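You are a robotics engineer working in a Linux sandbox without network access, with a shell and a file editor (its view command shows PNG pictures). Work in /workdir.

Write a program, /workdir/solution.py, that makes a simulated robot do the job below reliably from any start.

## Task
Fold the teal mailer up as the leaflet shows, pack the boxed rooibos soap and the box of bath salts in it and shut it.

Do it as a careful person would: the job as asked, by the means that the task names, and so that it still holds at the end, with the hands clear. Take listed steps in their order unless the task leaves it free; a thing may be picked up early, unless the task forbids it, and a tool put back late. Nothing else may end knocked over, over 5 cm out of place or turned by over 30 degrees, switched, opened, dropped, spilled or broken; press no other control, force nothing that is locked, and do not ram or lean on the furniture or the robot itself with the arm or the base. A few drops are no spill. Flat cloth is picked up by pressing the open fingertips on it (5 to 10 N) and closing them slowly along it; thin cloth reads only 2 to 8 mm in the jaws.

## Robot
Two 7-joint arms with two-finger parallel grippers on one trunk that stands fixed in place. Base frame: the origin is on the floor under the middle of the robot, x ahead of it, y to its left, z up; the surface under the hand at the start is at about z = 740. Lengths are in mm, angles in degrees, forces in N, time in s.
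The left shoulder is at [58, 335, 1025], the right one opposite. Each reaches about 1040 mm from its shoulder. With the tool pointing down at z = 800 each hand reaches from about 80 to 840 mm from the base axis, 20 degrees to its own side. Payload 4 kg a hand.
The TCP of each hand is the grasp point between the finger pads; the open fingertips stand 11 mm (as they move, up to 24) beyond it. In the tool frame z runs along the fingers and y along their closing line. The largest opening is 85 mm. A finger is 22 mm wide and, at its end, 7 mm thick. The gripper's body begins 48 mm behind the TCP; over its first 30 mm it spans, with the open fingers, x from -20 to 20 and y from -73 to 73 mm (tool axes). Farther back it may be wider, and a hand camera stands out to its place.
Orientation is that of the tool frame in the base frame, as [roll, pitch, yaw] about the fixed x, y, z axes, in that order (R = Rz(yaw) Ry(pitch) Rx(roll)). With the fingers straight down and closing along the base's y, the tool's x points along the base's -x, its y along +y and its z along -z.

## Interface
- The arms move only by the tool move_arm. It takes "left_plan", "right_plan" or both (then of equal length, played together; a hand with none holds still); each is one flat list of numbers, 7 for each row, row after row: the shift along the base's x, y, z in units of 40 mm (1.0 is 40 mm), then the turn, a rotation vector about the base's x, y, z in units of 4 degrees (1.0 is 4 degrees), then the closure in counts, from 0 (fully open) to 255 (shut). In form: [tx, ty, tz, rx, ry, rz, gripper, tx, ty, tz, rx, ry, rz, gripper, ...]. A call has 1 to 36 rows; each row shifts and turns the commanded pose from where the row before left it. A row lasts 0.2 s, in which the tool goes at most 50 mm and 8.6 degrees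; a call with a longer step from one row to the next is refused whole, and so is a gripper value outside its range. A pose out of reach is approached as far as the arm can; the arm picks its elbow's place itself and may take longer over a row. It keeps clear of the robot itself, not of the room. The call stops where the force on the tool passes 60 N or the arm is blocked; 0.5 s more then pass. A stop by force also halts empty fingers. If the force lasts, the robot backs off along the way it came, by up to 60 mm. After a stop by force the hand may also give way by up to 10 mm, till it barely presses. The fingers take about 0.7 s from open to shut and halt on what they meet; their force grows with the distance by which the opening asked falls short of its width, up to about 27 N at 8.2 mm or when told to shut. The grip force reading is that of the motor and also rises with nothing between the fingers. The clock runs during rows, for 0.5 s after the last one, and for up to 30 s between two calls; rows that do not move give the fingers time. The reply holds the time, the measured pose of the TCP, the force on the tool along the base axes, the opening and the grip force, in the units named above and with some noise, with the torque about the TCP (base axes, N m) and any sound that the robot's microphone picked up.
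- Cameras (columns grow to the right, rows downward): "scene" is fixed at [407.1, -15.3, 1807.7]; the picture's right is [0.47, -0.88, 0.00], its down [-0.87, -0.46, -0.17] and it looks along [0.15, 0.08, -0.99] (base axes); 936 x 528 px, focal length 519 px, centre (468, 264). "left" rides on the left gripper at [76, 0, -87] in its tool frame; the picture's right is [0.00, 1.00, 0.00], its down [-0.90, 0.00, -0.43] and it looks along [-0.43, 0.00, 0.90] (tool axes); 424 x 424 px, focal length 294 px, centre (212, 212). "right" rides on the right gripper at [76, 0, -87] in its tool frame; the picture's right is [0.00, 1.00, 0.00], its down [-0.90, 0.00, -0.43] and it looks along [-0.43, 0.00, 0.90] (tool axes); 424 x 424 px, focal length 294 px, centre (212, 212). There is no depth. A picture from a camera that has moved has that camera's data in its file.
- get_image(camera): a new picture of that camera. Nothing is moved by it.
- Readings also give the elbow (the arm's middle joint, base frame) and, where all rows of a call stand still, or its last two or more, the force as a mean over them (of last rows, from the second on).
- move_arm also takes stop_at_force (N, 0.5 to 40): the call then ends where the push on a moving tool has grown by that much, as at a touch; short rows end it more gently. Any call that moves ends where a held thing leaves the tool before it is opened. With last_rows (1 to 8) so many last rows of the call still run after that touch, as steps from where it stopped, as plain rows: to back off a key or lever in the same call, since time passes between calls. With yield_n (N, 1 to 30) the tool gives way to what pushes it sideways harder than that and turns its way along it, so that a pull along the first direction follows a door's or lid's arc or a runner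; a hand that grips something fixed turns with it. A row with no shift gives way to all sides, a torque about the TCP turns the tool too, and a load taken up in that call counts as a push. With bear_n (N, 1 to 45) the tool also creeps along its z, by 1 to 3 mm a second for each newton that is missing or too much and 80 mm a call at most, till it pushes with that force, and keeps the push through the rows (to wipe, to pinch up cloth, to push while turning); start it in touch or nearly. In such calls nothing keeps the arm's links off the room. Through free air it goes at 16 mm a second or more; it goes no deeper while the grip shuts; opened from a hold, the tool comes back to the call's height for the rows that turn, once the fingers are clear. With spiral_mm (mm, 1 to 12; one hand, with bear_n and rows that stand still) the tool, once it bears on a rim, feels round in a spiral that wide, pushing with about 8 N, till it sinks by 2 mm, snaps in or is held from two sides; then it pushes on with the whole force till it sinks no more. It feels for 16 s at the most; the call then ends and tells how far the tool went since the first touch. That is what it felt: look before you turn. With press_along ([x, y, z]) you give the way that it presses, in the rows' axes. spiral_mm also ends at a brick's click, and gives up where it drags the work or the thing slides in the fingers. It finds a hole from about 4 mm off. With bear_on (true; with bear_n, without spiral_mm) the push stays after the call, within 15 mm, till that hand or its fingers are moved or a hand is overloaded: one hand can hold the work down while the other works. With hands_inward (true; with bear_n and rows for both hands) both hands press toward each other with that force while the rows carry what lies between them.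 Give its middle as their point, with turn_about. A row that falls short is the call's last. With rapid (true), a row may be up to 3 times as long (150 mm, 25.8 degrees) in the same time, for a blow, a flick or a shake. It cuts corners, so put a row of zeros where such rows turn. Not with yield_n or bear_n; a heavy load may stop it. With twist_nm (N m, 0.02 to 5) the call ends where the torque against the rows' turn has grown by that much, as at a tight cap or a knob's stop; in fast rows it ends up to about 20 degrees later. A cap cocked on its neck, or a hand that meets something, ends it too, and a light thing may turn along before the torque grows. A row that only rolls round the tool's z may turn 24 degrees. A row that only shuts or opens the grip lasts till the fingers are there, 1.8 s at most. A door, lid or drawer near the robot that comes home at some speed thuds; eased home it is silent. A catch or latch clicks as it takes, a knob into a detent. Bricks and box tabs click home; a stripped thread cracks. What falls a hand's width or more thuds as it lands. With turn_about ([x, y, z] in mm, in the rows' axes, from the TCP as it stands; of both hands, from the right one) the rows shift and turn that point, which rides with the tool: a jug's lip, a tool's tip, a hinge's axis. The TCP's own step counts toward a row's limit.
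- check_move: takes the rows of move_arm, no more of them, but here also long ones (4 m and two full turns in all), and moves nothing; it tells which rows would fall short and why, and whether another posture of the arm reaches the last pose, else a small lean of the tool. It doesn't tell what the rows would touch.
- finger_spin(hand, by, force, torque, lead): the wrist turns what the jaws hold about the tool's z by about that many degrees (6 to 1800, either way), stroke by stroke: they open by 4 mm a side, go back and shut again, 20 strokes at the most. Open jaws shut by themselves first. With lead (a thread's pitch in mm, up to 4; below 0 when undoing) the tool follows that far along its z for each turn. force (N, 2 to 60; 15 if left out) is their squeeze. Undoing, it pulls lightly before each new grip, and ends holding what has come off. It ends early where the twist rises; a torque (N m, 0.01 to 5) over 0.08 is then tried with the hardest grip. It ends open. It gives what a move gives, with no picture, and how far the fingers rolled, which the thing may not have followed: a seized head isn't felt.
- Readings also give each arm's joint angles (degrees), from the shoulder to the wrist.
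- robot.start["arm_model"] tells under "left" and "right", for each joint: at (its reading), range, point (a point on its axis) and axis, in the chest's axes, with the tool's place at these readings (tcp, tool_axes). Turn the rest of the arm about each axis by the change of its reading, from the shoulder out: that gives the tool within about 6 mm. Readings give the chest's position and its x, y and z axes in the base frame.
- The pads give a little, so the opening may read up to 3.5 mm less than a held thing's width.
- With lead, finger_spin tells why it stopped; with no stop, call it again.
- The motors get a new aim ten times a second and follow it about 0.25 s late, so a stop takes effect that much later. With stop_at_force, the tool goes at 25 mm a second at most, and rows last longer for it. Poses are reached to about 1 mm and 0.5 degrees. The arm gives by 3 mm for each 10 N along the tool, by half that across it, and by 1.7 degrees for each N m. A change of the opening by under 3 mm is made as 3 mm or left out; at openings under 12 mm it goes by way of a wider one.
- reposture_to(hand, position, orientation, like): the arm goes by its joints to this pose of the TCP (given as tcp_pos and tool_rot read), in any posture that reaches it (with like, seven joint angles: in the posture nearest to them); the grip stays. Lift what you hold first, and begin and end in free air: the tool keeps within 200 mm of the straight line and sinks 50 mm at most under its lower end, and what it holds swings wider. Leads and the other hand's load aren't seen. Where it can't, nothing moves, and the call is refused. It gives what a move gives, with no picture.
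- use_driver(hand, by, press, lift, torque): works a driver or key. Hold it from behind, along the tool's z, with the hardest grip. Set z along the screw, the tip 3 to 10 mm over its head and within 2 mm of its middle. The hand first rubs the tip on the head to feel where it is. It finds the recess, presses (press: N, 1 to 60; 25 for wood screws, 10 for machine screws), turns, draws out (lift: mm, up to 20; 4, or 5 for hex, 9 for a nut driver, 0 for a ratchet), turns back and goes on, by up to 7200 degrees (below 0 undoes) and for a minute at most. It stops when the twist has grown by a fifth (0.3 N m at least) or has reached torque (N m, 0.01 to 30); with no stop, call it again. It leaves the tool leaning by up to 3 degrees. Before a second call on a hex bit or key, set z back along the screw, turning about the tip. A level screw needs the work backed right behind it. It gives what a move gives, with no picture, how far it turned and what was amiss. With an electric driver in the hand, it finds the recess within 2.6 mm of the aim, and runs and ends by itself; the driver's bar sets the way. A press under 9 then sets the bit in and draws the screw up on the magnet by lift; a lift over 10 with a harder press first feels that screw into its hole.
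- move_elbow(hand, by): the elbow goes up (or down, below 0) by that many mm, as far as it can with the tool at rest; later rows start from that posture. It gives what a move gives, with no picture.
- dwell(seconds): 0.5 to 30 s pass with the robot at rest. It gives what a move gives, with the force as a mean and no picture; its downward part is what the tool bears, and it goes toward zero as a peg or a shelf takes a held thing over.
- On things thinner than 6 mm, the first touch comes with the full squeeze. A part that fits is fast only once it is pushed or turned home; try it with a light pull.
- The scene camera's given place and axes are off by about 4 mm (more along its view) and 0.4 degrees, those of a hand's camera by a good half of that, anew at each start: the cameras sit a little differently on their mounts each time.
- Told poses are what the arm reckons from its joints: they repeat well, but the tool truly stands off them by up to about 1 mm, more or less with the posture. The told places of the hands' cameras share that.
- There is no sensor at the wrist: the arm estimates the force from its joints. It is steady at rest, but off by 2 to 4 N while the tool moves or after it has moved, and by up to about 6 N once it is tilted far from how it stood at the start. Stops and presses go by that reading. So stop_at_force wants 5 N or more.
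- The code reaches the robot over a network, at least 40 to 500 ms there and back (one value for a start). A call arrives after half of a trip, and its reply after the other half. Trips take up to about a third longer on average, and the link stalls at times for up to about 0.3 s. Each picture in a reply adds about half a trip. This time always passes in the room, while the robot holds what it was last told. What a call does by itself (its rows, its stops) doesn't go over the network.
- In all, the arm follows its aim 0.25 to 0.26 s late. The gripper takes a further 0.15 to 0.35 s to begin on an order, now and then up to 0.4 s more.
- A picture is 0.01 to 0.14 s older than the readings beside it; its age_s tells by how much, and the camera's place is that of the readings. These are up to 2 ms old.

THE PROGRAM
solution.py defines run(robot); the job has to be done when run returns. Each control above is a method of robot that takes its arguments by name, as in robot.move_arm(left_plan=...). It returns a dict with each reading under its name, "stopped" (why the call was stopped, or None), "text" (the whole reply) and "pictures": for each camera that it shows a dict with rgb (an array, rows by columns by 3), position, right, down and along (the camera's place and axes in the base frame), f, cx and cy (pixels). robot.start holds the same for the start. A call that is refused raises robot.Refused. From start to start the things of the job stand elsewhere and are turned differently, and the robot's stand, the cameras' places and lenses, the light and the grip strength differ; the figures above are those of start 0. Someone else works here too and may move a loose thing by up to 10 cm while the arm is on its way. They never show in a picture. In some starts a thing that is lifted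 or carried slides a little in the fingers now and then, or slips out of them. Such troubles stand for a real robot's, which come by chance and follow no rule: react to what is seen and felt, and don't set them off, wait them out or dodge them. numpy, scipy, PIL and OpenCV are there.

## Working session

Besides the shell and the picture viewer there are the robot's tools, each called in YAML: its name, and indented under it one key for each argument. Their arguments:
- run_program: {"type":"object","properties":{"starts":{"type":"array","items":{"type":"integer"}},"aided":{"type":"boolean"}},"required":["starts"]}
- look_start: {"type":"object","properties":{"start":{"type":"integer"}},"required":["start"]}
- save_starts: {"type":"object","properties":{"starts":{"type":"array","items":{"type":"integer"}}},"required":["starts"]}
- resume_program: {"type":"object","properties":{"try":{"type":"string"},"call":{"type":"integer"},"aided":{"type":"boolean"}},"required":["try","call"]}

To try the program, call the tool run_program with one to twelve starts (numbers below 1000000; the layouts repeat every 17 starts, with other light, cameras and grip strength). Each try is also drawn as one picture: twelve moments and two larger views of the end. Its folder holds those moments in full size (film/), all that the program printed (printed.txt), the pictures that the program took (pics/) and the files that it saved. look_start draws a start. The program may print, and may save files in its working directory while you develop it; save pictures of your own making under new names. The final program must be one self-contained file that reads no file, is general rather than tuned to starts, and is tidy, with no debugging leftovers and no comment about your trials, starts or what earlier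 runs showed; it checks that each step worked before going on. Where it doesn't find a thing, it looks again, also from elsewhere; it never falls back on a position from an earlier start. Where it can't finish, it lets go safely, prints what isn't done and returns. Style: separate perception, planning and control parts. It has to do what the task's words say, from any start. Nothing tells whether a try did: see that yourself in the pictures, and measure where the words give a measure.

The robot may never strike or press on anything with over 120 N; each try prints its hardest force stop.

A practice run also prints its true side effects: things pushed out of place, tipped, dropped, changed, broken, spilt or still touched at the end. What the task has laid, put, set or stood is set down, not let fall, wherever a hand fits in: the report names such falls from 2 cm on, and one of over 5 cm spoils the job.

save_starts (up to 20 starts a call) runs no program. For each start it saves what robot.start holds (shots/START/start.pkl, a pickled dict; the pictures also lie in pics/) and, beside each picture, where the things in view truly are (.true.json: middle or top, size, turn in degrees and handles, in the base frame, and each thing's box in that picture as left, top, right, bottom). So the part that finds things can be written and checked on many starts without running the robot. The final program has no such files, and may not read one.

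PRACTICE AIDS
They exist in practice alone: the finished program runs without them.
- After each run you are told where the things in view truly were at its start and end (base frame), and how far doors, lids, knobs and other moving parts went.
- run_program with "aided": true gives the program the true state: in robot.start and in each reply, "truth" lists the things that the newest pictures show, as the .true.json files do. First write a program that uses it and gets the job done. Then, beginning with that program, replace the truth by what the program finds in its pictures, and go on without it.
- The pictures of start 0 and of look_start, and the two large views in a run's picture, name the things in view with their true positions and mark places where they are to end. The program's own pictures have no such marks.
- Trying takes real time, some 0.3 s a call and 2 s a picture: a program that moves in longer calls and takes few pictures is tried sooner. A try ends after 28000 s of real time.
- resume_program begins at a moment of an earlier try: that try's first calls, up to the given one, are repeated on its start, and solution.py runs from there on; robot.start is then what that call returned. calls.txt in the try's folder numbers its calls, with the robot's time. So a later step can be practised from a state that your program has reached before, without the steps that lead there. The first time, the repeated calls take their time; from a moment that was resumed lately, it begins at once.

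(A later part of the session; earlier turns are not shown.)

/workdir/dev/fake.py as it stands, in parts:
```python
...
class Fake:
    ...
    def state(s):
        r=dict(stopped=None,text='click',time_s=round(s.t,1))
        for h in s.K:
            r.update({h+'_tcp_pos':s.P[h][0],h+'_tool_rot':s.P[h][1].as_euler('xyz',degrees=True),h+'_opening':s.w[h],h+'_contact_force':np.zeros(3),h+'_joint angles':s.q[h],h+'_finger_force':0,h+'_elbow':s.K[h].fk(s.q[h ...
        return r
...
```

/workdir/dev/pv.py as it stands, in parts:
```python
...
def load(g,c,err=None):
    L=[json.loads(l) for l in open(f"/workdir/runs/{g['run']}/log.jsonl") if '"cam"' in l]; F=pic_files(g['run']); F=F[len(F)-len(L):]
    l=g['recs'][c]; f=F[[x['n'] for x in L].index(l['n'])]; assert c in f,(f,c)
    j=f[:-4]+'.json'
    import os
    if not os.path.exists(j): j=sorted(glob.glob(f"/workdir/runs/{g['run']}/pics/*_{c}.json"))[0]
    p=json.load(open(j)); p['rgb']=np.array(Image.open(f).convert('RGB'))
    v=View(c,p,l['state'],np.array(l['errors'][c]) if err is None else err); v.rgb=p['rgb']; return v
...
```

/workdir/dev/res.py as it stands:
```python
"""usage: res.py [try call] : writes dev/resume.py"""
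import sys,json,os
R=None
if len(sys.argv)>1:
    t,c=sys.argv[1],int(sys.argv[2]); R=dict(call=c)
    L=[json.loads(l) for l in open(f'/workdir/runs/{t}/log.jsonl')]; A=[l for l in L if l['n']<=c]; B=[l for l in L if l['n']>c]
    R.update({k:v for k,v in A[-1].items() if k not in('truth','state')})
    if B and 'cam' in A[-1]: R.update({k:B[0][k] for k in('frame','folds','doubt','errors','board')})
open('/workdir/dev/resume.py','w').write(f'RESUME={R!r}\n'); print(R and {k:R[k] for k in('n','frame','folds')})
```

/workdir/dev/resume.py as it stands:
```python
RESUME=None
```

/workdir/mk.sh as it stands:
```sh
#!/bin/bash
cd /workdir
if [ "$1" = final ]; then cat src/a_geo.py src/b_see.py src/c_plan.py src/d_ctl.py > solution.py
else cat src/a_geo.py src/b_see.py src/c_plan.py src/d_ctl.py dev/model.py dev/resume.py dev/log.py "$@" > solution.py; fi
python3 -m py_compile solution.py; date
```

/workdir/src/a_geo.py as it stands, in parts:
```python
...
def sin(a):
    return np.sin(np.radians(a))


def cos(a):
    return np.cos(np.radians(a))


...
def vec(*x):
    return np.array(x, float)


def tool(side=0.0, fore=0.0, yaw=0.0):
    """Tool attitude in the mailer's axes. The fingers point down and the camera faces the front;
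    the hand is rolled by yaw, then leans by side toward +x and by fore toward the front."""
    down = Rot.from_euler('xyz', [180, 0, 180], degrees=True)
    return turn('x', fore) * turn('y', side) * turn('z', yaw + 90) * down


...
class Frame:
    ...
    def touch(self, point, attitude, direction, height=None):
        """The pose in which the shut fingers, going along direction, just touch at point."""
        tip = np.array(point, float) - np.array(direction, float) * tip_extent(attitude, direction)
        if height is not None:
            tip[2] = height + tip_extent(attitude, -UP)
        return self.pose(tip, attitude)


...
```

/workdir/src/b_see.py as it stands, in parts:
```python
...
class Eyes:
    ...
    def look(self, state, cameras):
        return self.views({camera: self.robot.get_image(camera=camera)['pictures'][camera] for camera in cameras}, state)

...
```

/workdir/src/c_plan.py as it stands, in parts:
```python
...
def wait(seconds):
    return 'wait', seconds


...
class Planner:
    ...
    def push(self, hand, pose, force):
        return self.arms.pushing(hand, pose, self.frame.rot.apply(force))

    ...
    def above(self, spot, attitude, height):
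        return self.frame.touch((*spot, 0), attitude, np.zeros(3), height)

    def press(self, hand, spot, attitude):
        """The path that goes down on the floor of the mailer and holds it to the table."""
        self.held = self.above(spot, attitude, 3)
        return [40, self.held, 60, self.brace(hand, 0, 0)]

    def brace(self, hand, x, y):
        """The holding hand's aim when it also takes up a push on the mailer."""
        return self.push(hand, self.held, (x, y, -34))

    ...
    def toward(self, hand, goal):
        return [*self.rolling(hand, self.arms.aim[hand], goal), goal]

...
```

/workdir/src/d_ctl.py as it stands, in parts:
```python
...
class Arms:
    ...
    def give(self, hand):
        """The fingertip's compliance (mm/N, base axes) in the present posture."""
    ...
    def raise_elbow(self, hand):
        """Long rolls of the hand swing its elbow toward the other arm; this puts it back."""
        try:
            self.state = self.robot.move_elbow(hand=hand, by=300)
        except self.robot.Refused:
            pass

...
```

View /workdir/runs/055_start5/film.png

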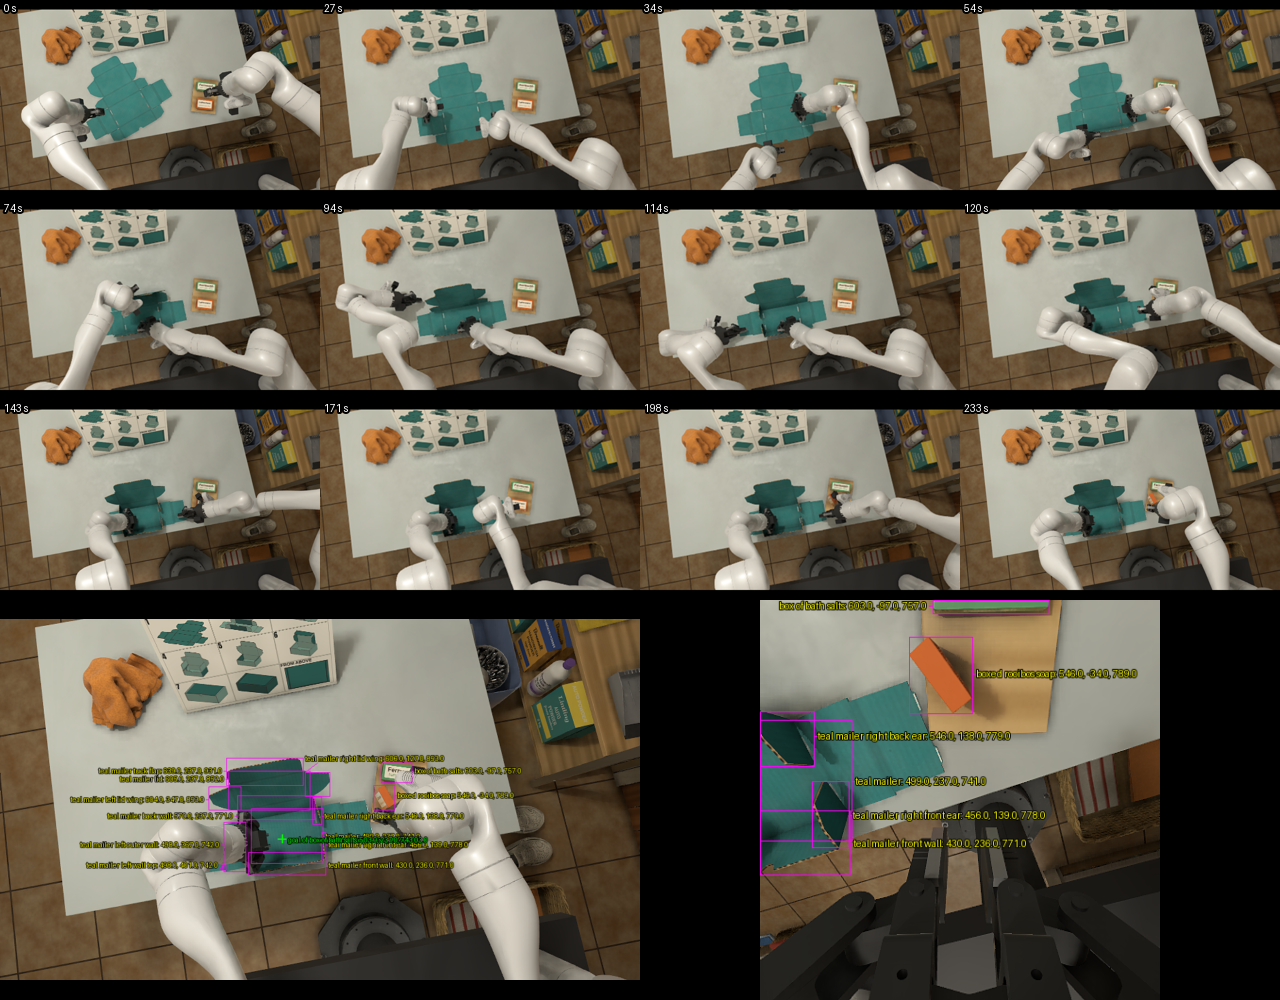

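```bash
cd /workdir && awk '/^step crease_side #45/{p=1} p' runs/055_start5/printed.txt | cut -c1-170 | head -24; for r in 054_start2 054_start10 055_start1; do awk '/^step crease_side/{p=1} p' runs/$r/printed.txt | cut -c1-170 | head -9; done; ls runs/055_start5/film; sed -n 1,12p runs/055_start5/calls.txt | cut -c1-200; python3 - <<'EOF'
import json
for k in range(17):
    T={}
    for c in('scene','left','right'):
        for t in json.load(open(f'/workdir/shots/{k}/pics/000_{c}.true.json'))['things']: T[t['name']]=t
    print(k,[(n[:9],[round(v) for v in T[n]['centre'][:2]],round(T[n]['yaw'])) for n in('teal mailer','toiletries board','boxed rooibos soap','box of bath salts')],[ (n,[round(v) for v in t['centre'][:2]]) for n,t in T.items() if 'centre' in t and not n.startswith(('teal','toilet','box'))][:3])
EOF
```

```text
step crease_side #45
   #46 t=148.0 r [248.5  -1.8   7.7] e [-2.4  1.2  9.9] F [ 1.6 -6.5 17.3] w 0.0 [ 59  55  43  87 -43  55 -94]
   #47 t=152.4 l [-31.1  -4.5   5.4] e [-5.1  4.7 16.6] F [-6.1 -0.4 34.4] w 0.0 [  8  43  20 110 -50  42 -42]
   #47 t=152.4 r [206.9  -5.2  50. ] e [-0.9  0.3  0.2] F [-0.8 -1.4 -0.3] w 0.0 [  66   62   50   65  -31   77 -113]
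   #48 t=153.7 l [-31.2  -4.5   5.6] e [ 0.5  3.7 16.8] F [ 0.8 -1.2 34.4] w 0.0 [  8  43  19 110 -50  43 -41]
   #48 t=153.7 r [259.8  -2.3  40.3] e [-0.9  0.6  0.6] F [-0.8 -0.6  1.8] w 0.0 [  63   55   48   82  -36   63 -100]
step pinch_side #48
   #49 t=160.7 r [192.7 -27.7  32.8] e [-1.2  0.3  0.7] F [0.5 0.9 0. ] w 0.0 [  3  51 -27 107 -56  21  34]
step unpinch_side #49
   #50 t=163.7 r [260.7 -27.9  70.7] e [-1.2  0.   0.7] F [-0.6  0.1  0.2] w 0.0 [ 58  44  36  91 -29  55 -32]
step crease_side #50
   #51 t=167.1 r [250.2  -2.4   7.5] e [-0.7  0.5  9.7] F [ 2.6 -5.3 17.2] w 0.0 [ 62  57  48  87 -47  58 -90]
   #52 t=171.4 l [-31.2  -4.5   5.4] e [-5.2  4.7 16.7] F [-6.8  0.5 34.1] w 0.0 [  8  43  20 110 -50  42 -42]
   #52 t=171.4 r [207.   -5.3  50.2] e [-0.7  0.2  0.4] F [-0.1 -0.9 -0.7] w 0.0 [  68   64   55   65  -36   79 -111]
   #53 t=172.8 l [-31.3  -4.5   5.6] e [ 0.4  3.7 16.8] F [-1.1 -2.7 33.1] w 0.0 [  8  43  19 110 -50  43 -41]
   #53 t=172.8 r [260.1  -2.4  40.5] e [-0.7  0.4  0.8] F [-1.   0.1 -0.1] w 0.0 [ 65  56  52  83 -40  64 -97]
step pinch_side #53
   #54 t=179.1 r [193.  -27.7  33.2] e [-0.8  0.4  1. ] F [ 0.6 -0.4 -1.1] w 0.0 [  6  50 -22 107 -63  24  40]
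step unpinch_side #54
   #55 t=182.2 r [260.5 -27.8  71.1] e [-1.4  0.1  1.1] F [-0.4 -0.5 -0.8] w 0.0 [ 59  44  38  91 -32  56 -30]
step crease_side #55
   #56 t=185.5 r [248.    0.   26.2] e [-3.   2.7 28.4] F [  6.9 -12.8  48.9] w 0.0 [ 64  56  52  86 -48  61 -90]
   #57 t=189.9 l [-31.3  -4.4   5.4] e [-5.3  4.8 16.6] F [-7.4 -0.2 32.8] w 0.0 [  8  43  20 110 -50  42 -42]
   #57 t=189.9 r [206.4  -5.2  49.9] e [-1.1  0.4  0.3] F [ 0.1 -0.7 -0.8] w 0.0 [  68   64   57   65  -38   79 -110]
step crease_side #45
   #46 t=156.0 r [251.8  -3.2  -0.4] e [ 0.9 -0.2  1.8] F [ 0.4 -0.5  5. ] w 0.0 [ 62  58  46  85 -46  57 -94]
   #47 t=160.7 l [-30.2  -1.    5.4] e [-5.1  6.1 16.7] F [-4.5 -3.9 36.2] w 0.0 [  6  43  20 109 -49  43 -40]
   #47 t=160.7 r [213.4  -3.5  54.2] e [5.5 2.  4.4] F [8.9 0.4 9.8] w 0.0 [  67   64   53   61  -34   81 -114]
   #48 t=162.4 l [-30.3  -1.    5.6] e [ 0.5  5.1 16.8] F [ 2.1 -4.6 36.4] w 0.0 [  5  44  20 109 -49  44 -39]
   #48 t=162.4 r [260.5  -3.8  40.1] e [-0.2 -0.9  0.3] F [-0.8  0.2  0.5] w 0.0 [  65   57   51   80  -39   66 -100]
step pinch_side #48
   #49 t=169.0 r [191.  -28.6  34. ] e [-2.6 -0.6  1.8] F [-7.5  1.9 -1.1] w 3.2 [  6  52 -28 106 -58  19  34]
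step raise_side #49
step crease_side #44
   #45 t=128.8 r [251.1  -2.7  -0.5] e [0.1 0.3 1.7] F [-1.2 -1.   2.1] w 0.0 [  -2   68  -69   96   69   68 -175]
   #46 t=133.2 l [-30.8  -2.    5.1] e [-3.   7.6 15.6] F [-8.4  0.6 33.5] w 0.0 [ 11  40  14 117 -53  35 -44]
   #46 t=133.2 r [213.1  -3.   53.9] e [4.5 1.4 3.4] F [ 7.1 -0.6  5.9] w 0.0 [  16   65  -63   78   60   87 -172]
   #47 t=134.8 l [-30.9  -2.    5.2] e [ 2.1  6.4 15.8] F [ 0.   0.9 32.5] w 0.0 [ 10  40  14 117 -53  35 -43]
   #47 t=134.8 r [261.   -2.5  40.3] e [0.3 0.5 0.6] F [-0.5  0.6 -0.4] w 0.0 [   4   58  -59   92   56   69 -168]
step pinch_side #47
   #48 t=141.0 r [189.8 -28.2  33.9] e [-3.7 -0.2  1.6] F [-6.   2.2 -1.5] w 3.2 [-27  83 -80 115  84  37 -84]
step raise_side #48
step crease_side #44
   #45 t=134.6 r [251.   -1.6  -0.1] e [-0.   1.4  2.1] F [1.5 0.2 7. ] w 0.0 [  -2   68  -68   96   69   68 -175]
   #46 t=139.0 l [-30.7  -4.1   5.1] e [-4.   4.8 15.5] F [-5.1 -0.7 35. ] w 0.0 [  4  40   4 116 -42  31 -53]
   #46 t=139.0 r [213.7  -2.2  54.6] e [5.1 2.3 4.1] F [ 9.7  1.4 10.5] w 0.0 [  16   65  -62   77   60   87 -172]
   #47 t=140.5 l [-30.7  -4.2   5.3] e [ 0.9  3.4 15.8] F [ 2.5 -0.1 35.3] w 0.0 [  3  40   3 116 -43  31 -52]
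   #47 t=140.5 r [261.2  -2.2  39.2] e [ 0.4  0.7 -0.5] F [ 0.3  1.1 -0.7] w 0.0 [   5   57  -56   92   54   67 -167]
step pinch_side #47
   #48 t=146.8 r [191.1 -27.2  32.9] e [-2.6  0.9  0.7] F [-5.   1.4  0.3] w 2.7 [-26  81 -78 114  82  35 -84]
step raise_side #48
00_0s.png
01_27s.png
02_34s.png
03_54s.png
04_74s.png
05_94s.png
06_114s.png
07_120s.png
08_143s.png
09_171s.png
10_198s.png
11_233s.png
1 16.0 s reposture_to
2 20.1 s move_arm
3 20.2 s get_image
4 20.3 s get_image
5 20.4 s get_image
6 22.9 s move_arm
7 26.6 s move_arm
8 28.1 s move_arm
9 28.2 s get_image
10 28.3 s get_image
11 28.4 s get_image
12 34.1 s move_arm
0 [('teal mail', [577, 259], -113), ('toiletrie', [612, -149], -58), ('boxed roo', [573, -173], -58), ('box of ba', [652, -125], -58)] []
1 [('teal mail', [508, 151], -143), ('toiletrie', [580, -239], 112), ('boxed roo', [623, -222], 112), ('box of ba', [537, -256], 112)] []
2 [('teal mail', [593, 250], -78), ('toiletrie', [576, -95], -121), ('boxed roo', [536, -72], -121), ('box of ba', [615, -119], -121)] []
3 [('teal mail', [437, 169], -82), ('toiletrie', [494, -233], -135), ('boxed roo', [461, -201], -135), ('box of ba', [526, -266], -135)] []
4 [('teal mail', [530, 194], -100), ('toiletrie', [487, -146], 35), ('boxed roo', [513, -184], 35), ('box of ba', [461, -108], 35)] []
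5 [('teal mail', [560, 291], -70), ('toiletrie', [554, -111], -107), ('boxed roo', [510, -98], -107), ('box of ba', [598, -125], -107)] []
6 [('teal mail', [470, 162], -113), ('toiletrie', [425, -241], -96), ('boxed roo', [379, -235], -96), ('box of ba', [470, -246], -96)] []
7 [('teal mail', [527, 126], -60), ('toiletrie', [532, -280], 67), ('boxed roo', [575, -298], 67), ('box of ba', [490, -262], 67)] []
8 [('teal mail', [611, 171], -33), ('toiletrie', [610, -338], 48), ('boxed roo', [644, -369], 48), ('box of ba', [576, -307], 48)] []
9 [('teal mail', [478, 96], -107), ('toiletrie', [419, -240], -129), ('boxed roo', [383, -211], -129), ('box of ba', [455, -269], -129)] []
10 [('teal mail', [509, 133], -64), ('toiletrie', [527, -303], 93), ('boxed roo', [573, -301], 93), ('box of ba', [482, -305], 93)] []
11 [('teal mail', [554, 217], -129), ('toiletrie', [499, -161], -168), ('boxed roo', [490, -116], -168), ('box of ba', [508, -206], -168)] []
12 [('teal mail', [477, 66], -59), ('toiletrie', [585, -296], -45), ('boxed roo', [552, -328], -45), ('box of ba', [617, -263], -45)] []
13 [('teal mail', [504, 238], -123), ('toiletrie', [486, -165], 2), ('boxed roo', [488, -211], 2), ('box of ba', [484, -119], 2)] []
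14 [('teal mail', [593, 162], -116), ('toiletrie', [530, -234], -84), ('boxed roo', [484, -239], -84), ('box of ba', [576, -229], -84)] []
15 [('teal mail', [412, 223], -84), ('toiletrie', [475, -195], -21), ('boxed roo', [459, -238], -21), ('box of ba', [492, -152], -21)] []
16 [('teal mail', [587, 207], -117), ('toiletrie', [667, -163], 61), ('boxed roo', [707, -185], 61), ('box of ba', [627, -141], 61)] []
```

```bash
cd /workdir && cat > dev/x1.py <<'EOF'
def custom(job, stages):
    def t():
        P=job.plan; F=P.frame; x=-30; spot=(-10,25); holder=tool(side=30,yaw=-270)
        def on_wall(a, force=0, lap=12, back=0):
            attitude = tool()
            out, normal = vec(0, -cos(a), sin(a)), vec(0, sin(a), cos(a))
            point = vec(x, -59 - back, 1.5) + (62.5 if a < 90 else 48) * out - 1.5 * normal
            height = min(46, point[2] - lap) if a < 90 else point[2]
            return P.push('left', F.touch(point, attitude, (0, 1, 0), height), -force * out + min(4, a / 3) * normal)
        mv=job.arms.move
        mv(right=P.toward('right', P.above((60, 25), holder, 90)), left=[P.above((x - 30, -145), tool(), 70)])
        job.arms.raise_elbow('right')
        mv(right=[P.above(spot, holder, 8), *P.press('right', spot, holder)])
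        print('give',F.rot.inv().as_matrix()@job.arms.give('left')@F.rot.as_matrix()*10)
        for f in (17,21,25,30):
            print('FORCE',f)
            mv(left=[P.above((x, -140), tool(), 15), 60, P.above((x, -140), tool(), -1.5), wait(0.6), on_wall(0, 0, 1.5, 3)],right=[20,P.brace('right',0,0)])
            mv(right=[6, P.brace('right', 0, -f/2)],left=[10, on_wall(0, f, 1.5), wait(0.6)])
            mv(left=[15, on_wall(1.5, f, 1.5),wait(0.6)])
            mv(left=[15, on_wall(3, f, 1.5),wait(0.6)])
            mv(left=[40, on_wall(6, f+1, 1),wait(0.6)])
            mv(left=[40, on_wall(12, f+1, 1),wait(0.6)])
            job.look('scene')
            if abs(job.arms.state['left_contact_force'][0])>8: break
            mv(left=[P.above((x, -140), tool(), 15)])
    return [('t',t)]
EOF
python3 dev/res.py 055_start4 10; ./mk.sh dev/x1.py
```

```text
{'n': 10, 'frame': [464.5363459309704, 220.09781662346742, -89.81280807685253], 'folds': {}}
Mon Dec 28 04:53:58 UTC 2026
```

resume_program:
  try: "055_start4"
  call: 10
  aided: true

```text
start 4: the program ran to its end; ended at 39 s after 10 calls; force stops 0; side effects: gift mailer is still touched; gift mailer front is still touched; picture: runs/056_start4/film.png
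truly, at the start (base frame, mm): teal mailer middle [530.0, 194.0, 741.0], turned -100.0 degrees; boxed rooibos soap middle [513.0, -184.0, 757.0], turned 35.0 degrees; teal mailer inside top [533.0, 193.0, 743.0], turned -100.0 degrees; box of bath salts middle [461.0, -108.0, 757.0], turned 35.0 degrees; toiletries board middle [487.0, -146.0, 744.0], turned 35.0 degrees; teal mailer right inner wall middle [495.0, -2.0, 741.0], turned to 0.0 degrees (shut 90.0, open 0.0); teal mailer right wall top middle [501.0, 32.0, 741.0], turned to 0.0 degrees (shut 90.0, open 0.0); teal mailer front wall middle [441.0, 210.0, 741.0], turned to 0.0 degrees (shut 90.0, open 0.0); teal mailer left front ear middle [463.0, 329.0, 741.0], turned to -0.0 degrees (shut 90.0, open 0.0); teal mailer left outer wall middle [552.0, 322.0, 741.0], turned to -0.0 degrees (shut 90.0, open 0.0); teal mailer right outer wall middle [507.0, 66.0, 741.0], turned to -0.0 degrees (shut 90.0, open 0.0); teal mailer right back ear middle [596.0, 59.0, 741.0], turned to 0.0 degrees (shut 90.0, open 0.0); teal mailer back wall middle [619.0, 178.0, 741.0], turned to -0.0 degrees (shut 90.0, open 0.0); teal mailer left wall top middle [558.0, 356.0, 741.0], turned to 0.0 degrees (shut 90.0, open 0.0); teal mailer right front ear middle [420.0, 91.0, 741.0], turned to -0.0 degrees (shut 90.0, open 0.0); teal mailer left back ear middle [639.0, 298.0, 741.0], turned to 0.0 degrees (shut 90.0, open 0.0)
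truly, at the end (base frame, mm): teal mailer middle [465.0, 219.0, 741.0], turned -90.0 degrees; boxed rooibos soap middle [513.0, -184.0, 757.0], turned 35.0 degrees; teal mailer inside top [469.0, 219.0, 743.0], turned -90.0 degrees; box of bath salts middle [461.0, -108.0, 757.0], turned 35.0 degrees; teal mailer front wall middle [375.0, 219.0, 747.0], turned to 10.9 degrees (shut 90.0, open 0.0); teal mailer back wall middle [556.0, 219.0, 742.0], turned to 0.0 degrees (shut 90.0, open 0.0); teal mailer left front ear middle [376.0, 340.0, 747.0], turned to 0.1 degrees (shut 90.0, open 0.0); teal mailer right outer wall middle [465.0, 89.0, 742.0], turned to 0.1 degrees (shut 90.0, open 0.0); teal mailer left outer wall middle [465.0, 349.0, 742.0], turned to 0.0 degrees (shut 90.0, open 0.0); teal mailer right back ear middle [555.0, 98.0, 742.0], turned to 0.0 degrees (shut 90.0, open 0.0); teal mailer left back ear middle [554.0, 341.0, 742.0], turned to 0.0 degrees (shut 90.0, open 0.0); teal mailer lid middle [644.0, 220.0, 742.0], turned to -0.0 degrees (shut 90.0, open 0.0); teal mailer right front ear middle [377.0, 98.0, 747.0], turned to 0.0 degrees (shut 90.0, open 0.0); teal mailer right wall top middle [466.0, 54.0, 742.0], turned to 0.0 degrees (shut 90.0, open 0.0); teal mailer left wall top middle [465.0, 384.0, 742.0], turned to 0.0 degrees (shut 90.0, open 0.0); teal mailer right lid wing middle [645.0, 109.0, 742.0], turned to 0.0 degrees (shut 90.0, open 0.0)
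truly, parts that move: teal mailer right inner wall turns from 90 (shut) to 0 (open) degrees: 0 at the start, 0 to 0 on the way, 0 at the end; teal mailer right wall top turns from 90 (shut) to 0 (open) degrees: 0 at the start, 0 to 0 on the way, 0 at the end; teal mailer front wall turns from 90 (shut) to 0 (open) degrees: 0 at the start, 0 to 10.9 on the way, 10.9 at the end; teal mailer left front ear turns from 90 (shut) to 0 (open) degrees: -0 at the start, -0 to 0.1 on the way, 0.1 at the end; teal mailer left outer wall turns from 90 (shut) to 0 (open) degrees: -0 at the start, -0 to -0 on the way, 0 at the end; teal mailer right outer wall turns from 90 (shut) to 0 (open) degrees: -0 at the start, -0 to 0.1 on the way, 0.1 at the end; teal mailer right back ear turns from 90 (shut) to 0 (open) degrees: 0 at the start, 0 to 0 on the way, 0 at the end; teal mailer back wall turns from 90 (shut) to 0 (open) degrees: -0 at the start, -0 to -0 on the way, 0 at the end
   #11 t=21.0 l [ -60.4 -145.7   70.4] e [-0.3 -0.6  0.4] F [-0.3  1.   0.5] w 0.0 [-18  22 -36 136  26  29 140]
   #11 t=21.0 r [60.9 25.6 97.1] e [0.8 0.5 1.6] F [-0.6  1.4 -2.6] w 0.0 [ 57  48  36  86 -68  56 -82]
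   #12 t=22.8 r [60.3 25.1 96.9] e [0.3 0.1 1.4] F [ 0.3  1.3 -2. ] w 0.0 [ 50  46  23  85 -59  48 -86]
  TXT 12 ['right hand out of reach, approached as far as the arm can: row 1']
   #13 t=25.1 r [-9.9 24.9  7.8] e [-4.3  4.8 24.6] F [ 3.8  0.3 23.8] w 0.0 [ 52  58  18  78 -65  40 -84]
give [[4.6 1.7 0.3]
 [1.7 7.1 1.1]
 [0.3 1.1 4.2]]
FORCE 17
   #14 t=27.7 l [ -29.2 -137.5   -0.3] e [ 0.8 -1.9  1.2] F [ 0.2 -2.7  3.8] w 0.0 [  4  34 -17 137  42  14 120]
   #14 t=27.7 r [-9.9 24.9  7.7] e [-5.9  5.2 26.1] F [ 1.   1.5 25.5] w 0.0 [ 51  58  17  79 -65  39 -83]
   #15 t=30.9 l [ -28.7 -132.1   -0. ] e [ -1.9 -10.1   0. ] F [ -1.1 -17.3   7.6] w 0.0 [  1  34 -20 135  40  18 122]
   #15 t=30.9 r [-9.9 24.9  7.7] e [-3.9 13.2 27.5] F [ 1.2  8.9 24.1] w 0.0 [ 52  57  17  80 -66  38 -83]
   #16 t=32.6 l [ -28.7 -132.     0.2] e [ -1.8 -10.2  -1.5] F [ -1.2 -16.3   2. ] w 0.0 [  1  34 -21 135  40  18 123]
   #17 t=34.4 l [ -28.7 -132.3    1.6] e [ -1.8 -10.6  -1.8] F [ -1.2 -16.    0.3] w 0.0 [  0  34 -21 134  40  18 123]
   #18 t=36.3 l [ -28.6 -131.8    5.1] e [ -1.9 -10.9  -2.1] F [ -1.5 -17.   -0.6] w 0.0 [ -1  34 -23 134  39  20 124]
   #19 t=38.1 l [ -28.7 -130.5   11.9] e [ -2.  -10.7  -1.9] F [ -0.7 -15.9  -1.9] w 0.0 [ -1  33 -23 134  36  21 126]
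  see #20 fw=11 []
The mailer is folded, packed and shut.
```

```bash
cd /workdir && cat > dev/x1.py <<'EOF'
def custom(job, stages):
    def t():
        P=job.plan; F=P.frame; x=-30; spot=(-10,25); holder=tool(side=30,yaw=-270)
        def on_wall(a, force=0, lap=12, back=0):
            attitude = tool()
            out, normal = vec(0, -cos(a), sin(a)), vec(0, sin(a), cos(a))
            point = vec(x, -59 - back, 1.5) + (62.5 if a < 90 else 48) * out - 1.5 * normal
            height = min(46, point[2] - lap) if a < 90 else point[2]
            return P.push('left', F.touch(point, attitude, (0, 1, 0), height), -force * out + min(4, a / 3) * normal)
        mv=job.arms.move
        mv(right=P.toward('right', P.above((60, 25), holder, 90)), left=[P.above((x - 30, -145), tool(), 70)])
        job.arms.raise_elbow('right')
        mv(right=[P.above(spot, holder, 8), *P.press('right', spot, holder)])
        for end in (3,6,12,18,24,30,36,42):
            print('END',end)
            mv(left=[P.above((x, -140), tool(), 15), 60, P.above((x, -140), tool(), -1.5), wait(0.6), on_wall(0, 0, 1.5, 1)],right=[20,P.brace('right',0,0)])
            mv(right=[6, P.brace('right', 0, -9)],left=[10, on_wall(0, 17, 1.5), wait(0.2), 15, on_wall(3, 17, 1.5), 40, *[on_wall(a, 18, 1) for a in range(6, end+1, 6)], wait(0.6)])
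            if abs(job.arms.state['left_contact_force'][0])<6: break
            mv(left=[60,on_wall(end,0,1,8),P.above((x, -140), tool(), 15)])
            job.look('scene')
    return [('t',t)]
EOF
python3 dev/res.py 055_start4 10; ./mk.sh dev/x1.py
```

```text
{'n': 10, 'frame': [464.5363459309704, 220.09781662346742, -89.81280807685253], 'folds': {}}
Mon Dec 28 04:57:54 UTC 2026
```

resume_program:
  try: "055_start4"
  call: 10
  aided: true

```text
start 4: the program ran to its end; ended at 57 s after 17 calls; force stops 0; side effects: gift mailer is still touched; picture: runs/057_start4/film.png
truly, at the start (base frame, mm): teal mailer middle [530.0, 194.0, 741.0], turned -100.0 degrees; boxed rooibos soap middle [513.0, -184.0, 757.0], turned 35.0 degrees; teal mailer inside top [533.0, 193.0, 743.0], turned -100.0 degrees; box of bath salts middle [461.0, -108.0, 757.0], turned 35.0 degrees; toiletries board middle [487.0, -146.0, 744.0], turned 35.0 degrees; teal mailer right inner wall middle [495.0, -2.0, 741.0], turned to 0.0 degrees (shut 90.0, open 0.0); teal mailer right wall top middle [501.0, 32.0, 741.0], turned to 0.0 degrees (shut 90.0, open 0.0); teal mailer front wall middle [441.0, 210.0, 741.0], turned to 0.0 degrees (shut 90.0, open 0.0); teal mailer left front ear middle [463.0, 329.0, 741.0], turned to -0.0 degrees (shut 90.0, open 0.0); teal mailer left outer wall middle [552.0, 322.0, 741.0], turned to -0.0 degrees (shut 90.0, open 0.0); teal mailer right outer wall middle [507.0, 66.0, 741.0], turned to -0.0 degrees (shut 90.0, open 0.0); teal mailer right back ear middle [596.0, 59.0, 741.0], turned to 0.0 degrees (shut 90.0, open 0.0); teal mailer back wall middle [619.0, 178.0, 741.0], turned to -0.0 degrees (shut 90.0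, open 0.0); teal mailer left wall top middle [558.0, 356.0, 741.0], turned to 0.0 degrees (shut 90.0, open 0.0); teal mailer right front ear middle [420.0, 91.0, 741.0], turned to -0.0 degrees (shut 90.0, open 0.0); teal mailer left back ear middle [639.0, 298.0, 741.0], turned to 0.0 degrees (shut 90.0, open 0.0)
truly, at the end (base frame, mm): teal mailer middle [465.0, 219.0, 741.0], turned -90.0 degrees; boxed rooibos soap middle [513.0, -184.0, 757.0], turned 35.0 degrees; teal mailer inside top [469.0, 219.0, 743.0], turned -90.0 degrees; box of bath salts middle [461.0, -108.0, 757.0], turned 35.0 degrees; teal mailer front wall middle [374.0, 219.0, 742.0], turned to 0.1 degrees (shut 90.0, open 0.0); teal mailer back wall middle [555.0, 220.0, 742.0], turned to 0.0 degrees (shut 90.0, open 0.0); teal mailer left front ear middle [375.0, 340.0, 742.0], turned to 0.1 degrees (shut 90.0, open 0.0); teal mailer left outer wall middle [464.0, 349.0, 742.0], turned to 0.0 degrees (shut 90.0, open 0.0); teal mailer right back ear middle [554.0, 98.0, 742.0], turned to 0.0 degrees (shut 90.0, open 0.0); teal mailer left back ear middle [553.0, 341.0, 742.0], turned to 0.0 degrees (shut 90.0, open 0.0); teal mailer right front ear middle [376.0, 98.0, 742.0], turned to 0.0 degrees (shut 90.0, open 0.0); teal mailer lid middle [644.0, 220.0, 742.0], turned to -0.0 degrees (shut 90.0, open 0.0); teal mailer left wall top middle [464.0, 384.0, 742.0], turned to 0.0 degrees (shut 90.0, open 0.0); teal mailer right lid wing middle [645.0, 110.0, 742.0], turned to 0.0 degrees (shut 90.0, open 0.0); teal mailer left lid wing middle [644.0, 330.0, 742.0], turned to 0.0 degrees (shut 90.0, open 0.0); teal mailer right inner wall middle [465.0, 20.0, 742.0], turned to -0.0 degrees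 (shut 90.0, open 0.0)
truly, parts that move: teal mailer right inner wall turns from 90 (shut) to 0 (open) degrees: 0 at the start, 0 to 0 on the way, -0 at the end; teal mailer right wall top turns from 90 (shut) to 0 (open) degrees: 0 at the start, 0 to 0 on the way, 0 at the end; teal mailer front wall turns from 90 (shut) to 0 (open) degrees: 0 at the start, 0 to 11.4 on the way, 0.1 at the end; teal mailer left front ear turns from 90 (shut) to 0 (open) degrees: -0 at the start, -0 to 0.1 on the way, 0.1 at the end; teal mailer left outer wall turns from 90 (shut) to 0 (open) degrees: -0 at the start, -0 to -0 on the way, 0 at the end; teal mailer right outer wall turns from 90 (shut) to 0 (open) degrees: -0 at the start, -0 to 0.1 on the way, 0.1 at the end; teal mailer right back ear turns from 90 (shut) to 0 (open) degrees: 0 at the start, 0 to 0 on the way, 0 at the end; teal mailer back wall turns from 90 (shut) to 0 (open) degrees: -0 at the start, -0 to -0 on the way, 0 at the end
 r [60.2 25.  96.7] e [0.2 0.  1.2] F [ 0.3  1.3 -2. ] w 0.0 [ 50  46  23  85 -59  48 -86]
  TXT 12 ['right hand out of reach, approached as far as the arm can: row 1']
   #13 t=25.1 r [-9.8 24.5  7.5] e [-4.2  4.4 24.3] F [ 3.8  0.3 23.8] w 0.0 [ 52  58  18  78 -65  40 -84]
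END 3
   #14 t=27.7 l [ -30.2 -135.1   -0.2] e [-0.1 -1.5  1.3] F [-0.7 -2.7  4.9] w 0.0 [  3  34 -18 136  42  15 121]
   #14 t=27.7 r [-9.8 24.5  7.4] e [-5.8  4.8 25.8] F [ 1.1  1.4 25.5] w 0.0 [ 51  58  17  79 -65  39 -83]
   #15 t=31.3 l [ -29.1 -132.     1.2] e [ -2.2 -10.1  -2.1] F [ -3.4 -13.1  -0.2] w 0.0 [  1  34 -21 135  40  18 123]
   #15 t=31.3 r [-9.8 24.5  7.4] e [-3.7 13.3 27.2] F [ 2.8  8.7 25.8] w 0.0 [ 52  57  17  80 -66  38 -83]
   #16 t=33.0 l [ -29.6 -140.9   16. ] e [ 0.4 -0.9  1. ] F [ 1.1 -0.8  0.8] w 0.0 [  1  31 -21 137  38  18 124]
  see #17  []
END 6
   #18 t=36.1 l [ -29.4 -135.5   -0.2] e [ 0.6 -1.9  1.3] F [-0.9 -3.2  5.1] w 0.0 [  4  34 -17 137  40  14 122]
   #18 t=36.1 r [-9.8 24.4  7.4] e [-5.7  4.7 25.7] F [ 2.6  0.3 26.1] w 0.0 [ 51  58  17  79 -65  40 -84]
   #19 t=39.9 l [ -28.9 -131.9    5.5] e [ -2.3 -11.   -1.7] F [ -3.  -14.4   0.5] w 0.0 [  0  34 -22 134  38  19 125]
   #19 t=39.9 r [-9.8 24.6  7.6] e [-3.7 13.3 27.4] F [ 0.8  9.7 25. ] w 0.0 [ 52  57  17  80 -66  38 -83]
   #20 t=41.5 l [ -29.5 -141.5   16. ] e [ 0.5 -1.5  1. ] F [-1.1 -0.8 -1.2] w 0.0 [  0  31 -22 137  38  18 123]
  see #21  []
END 12
   #22 t=44.5 l [ -29.2 -134.8   -0.1] e [ 0.8 -1.3  1.4] F [ 0.5 -1.8  3.8] w 0.0 [  3  34 -18 137  41  15 121]
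   #22 t=44.5 r [-9.8 24.5  7.6] e [-5.7  4.8 25.9] F [ 1.   1.  25.3] w 0.0 [ 51  58  17  79 -65  39 -84]
   #23 t=48.5 l [ -28.3 -131.1   11.8] e [ -1.7 -11.1  -1.9] F [ -3.1 -15.4  -1.7] w 0.0 [ -2  33 -24 134  37  21 125]
   #23 t=48.5 r [-9.8 24.5  7.6] e [-3.7 13.3 27.4] F [ 2.2  8.1 25.9] w 0.0 [ 52  57  18  80 -67  38 -83]
   #24 t=50.1 l [ -28.6 -141.6   15.6] e [ 1.4 -1.6  0.6] F [ 1.6 -0.9  1.6] w 0.0 [  0  31 -22 137  39  18 123]
  see #25  []
END 18
   #26 t=53.1 l [ -29.5 -136.    -0.2] e [ 0.5 -2.4  1.3] F [-0.6 -2.9  5.5] w 0.0 [  3  34 -18 137  42  15 120]
   #26 t=53.1 r [-9.8 24.5  7.6] e [-5.7  4.8 25.9] F [ 1.7 -0.6 26.4] w 0.0 [ 52  58  18  79 -66  40 -84]
   #27 t=57.2 l [ -25.2 -120.3   20.1] e [ 1.3 -2.2  0.8] F [ 0.6 -1.7  0. ] w 0.0 [ -3  32 -26 133  38  22 125]
   #27 t=57.2 r [-9.8 24.5  7.6] e [-3.7 13.2 27.4] F [ 2.   8.  26.3] w 0.0 [ 52  57  17  80 -66  38 -83]
The mailer is folded, packed and shut.
```

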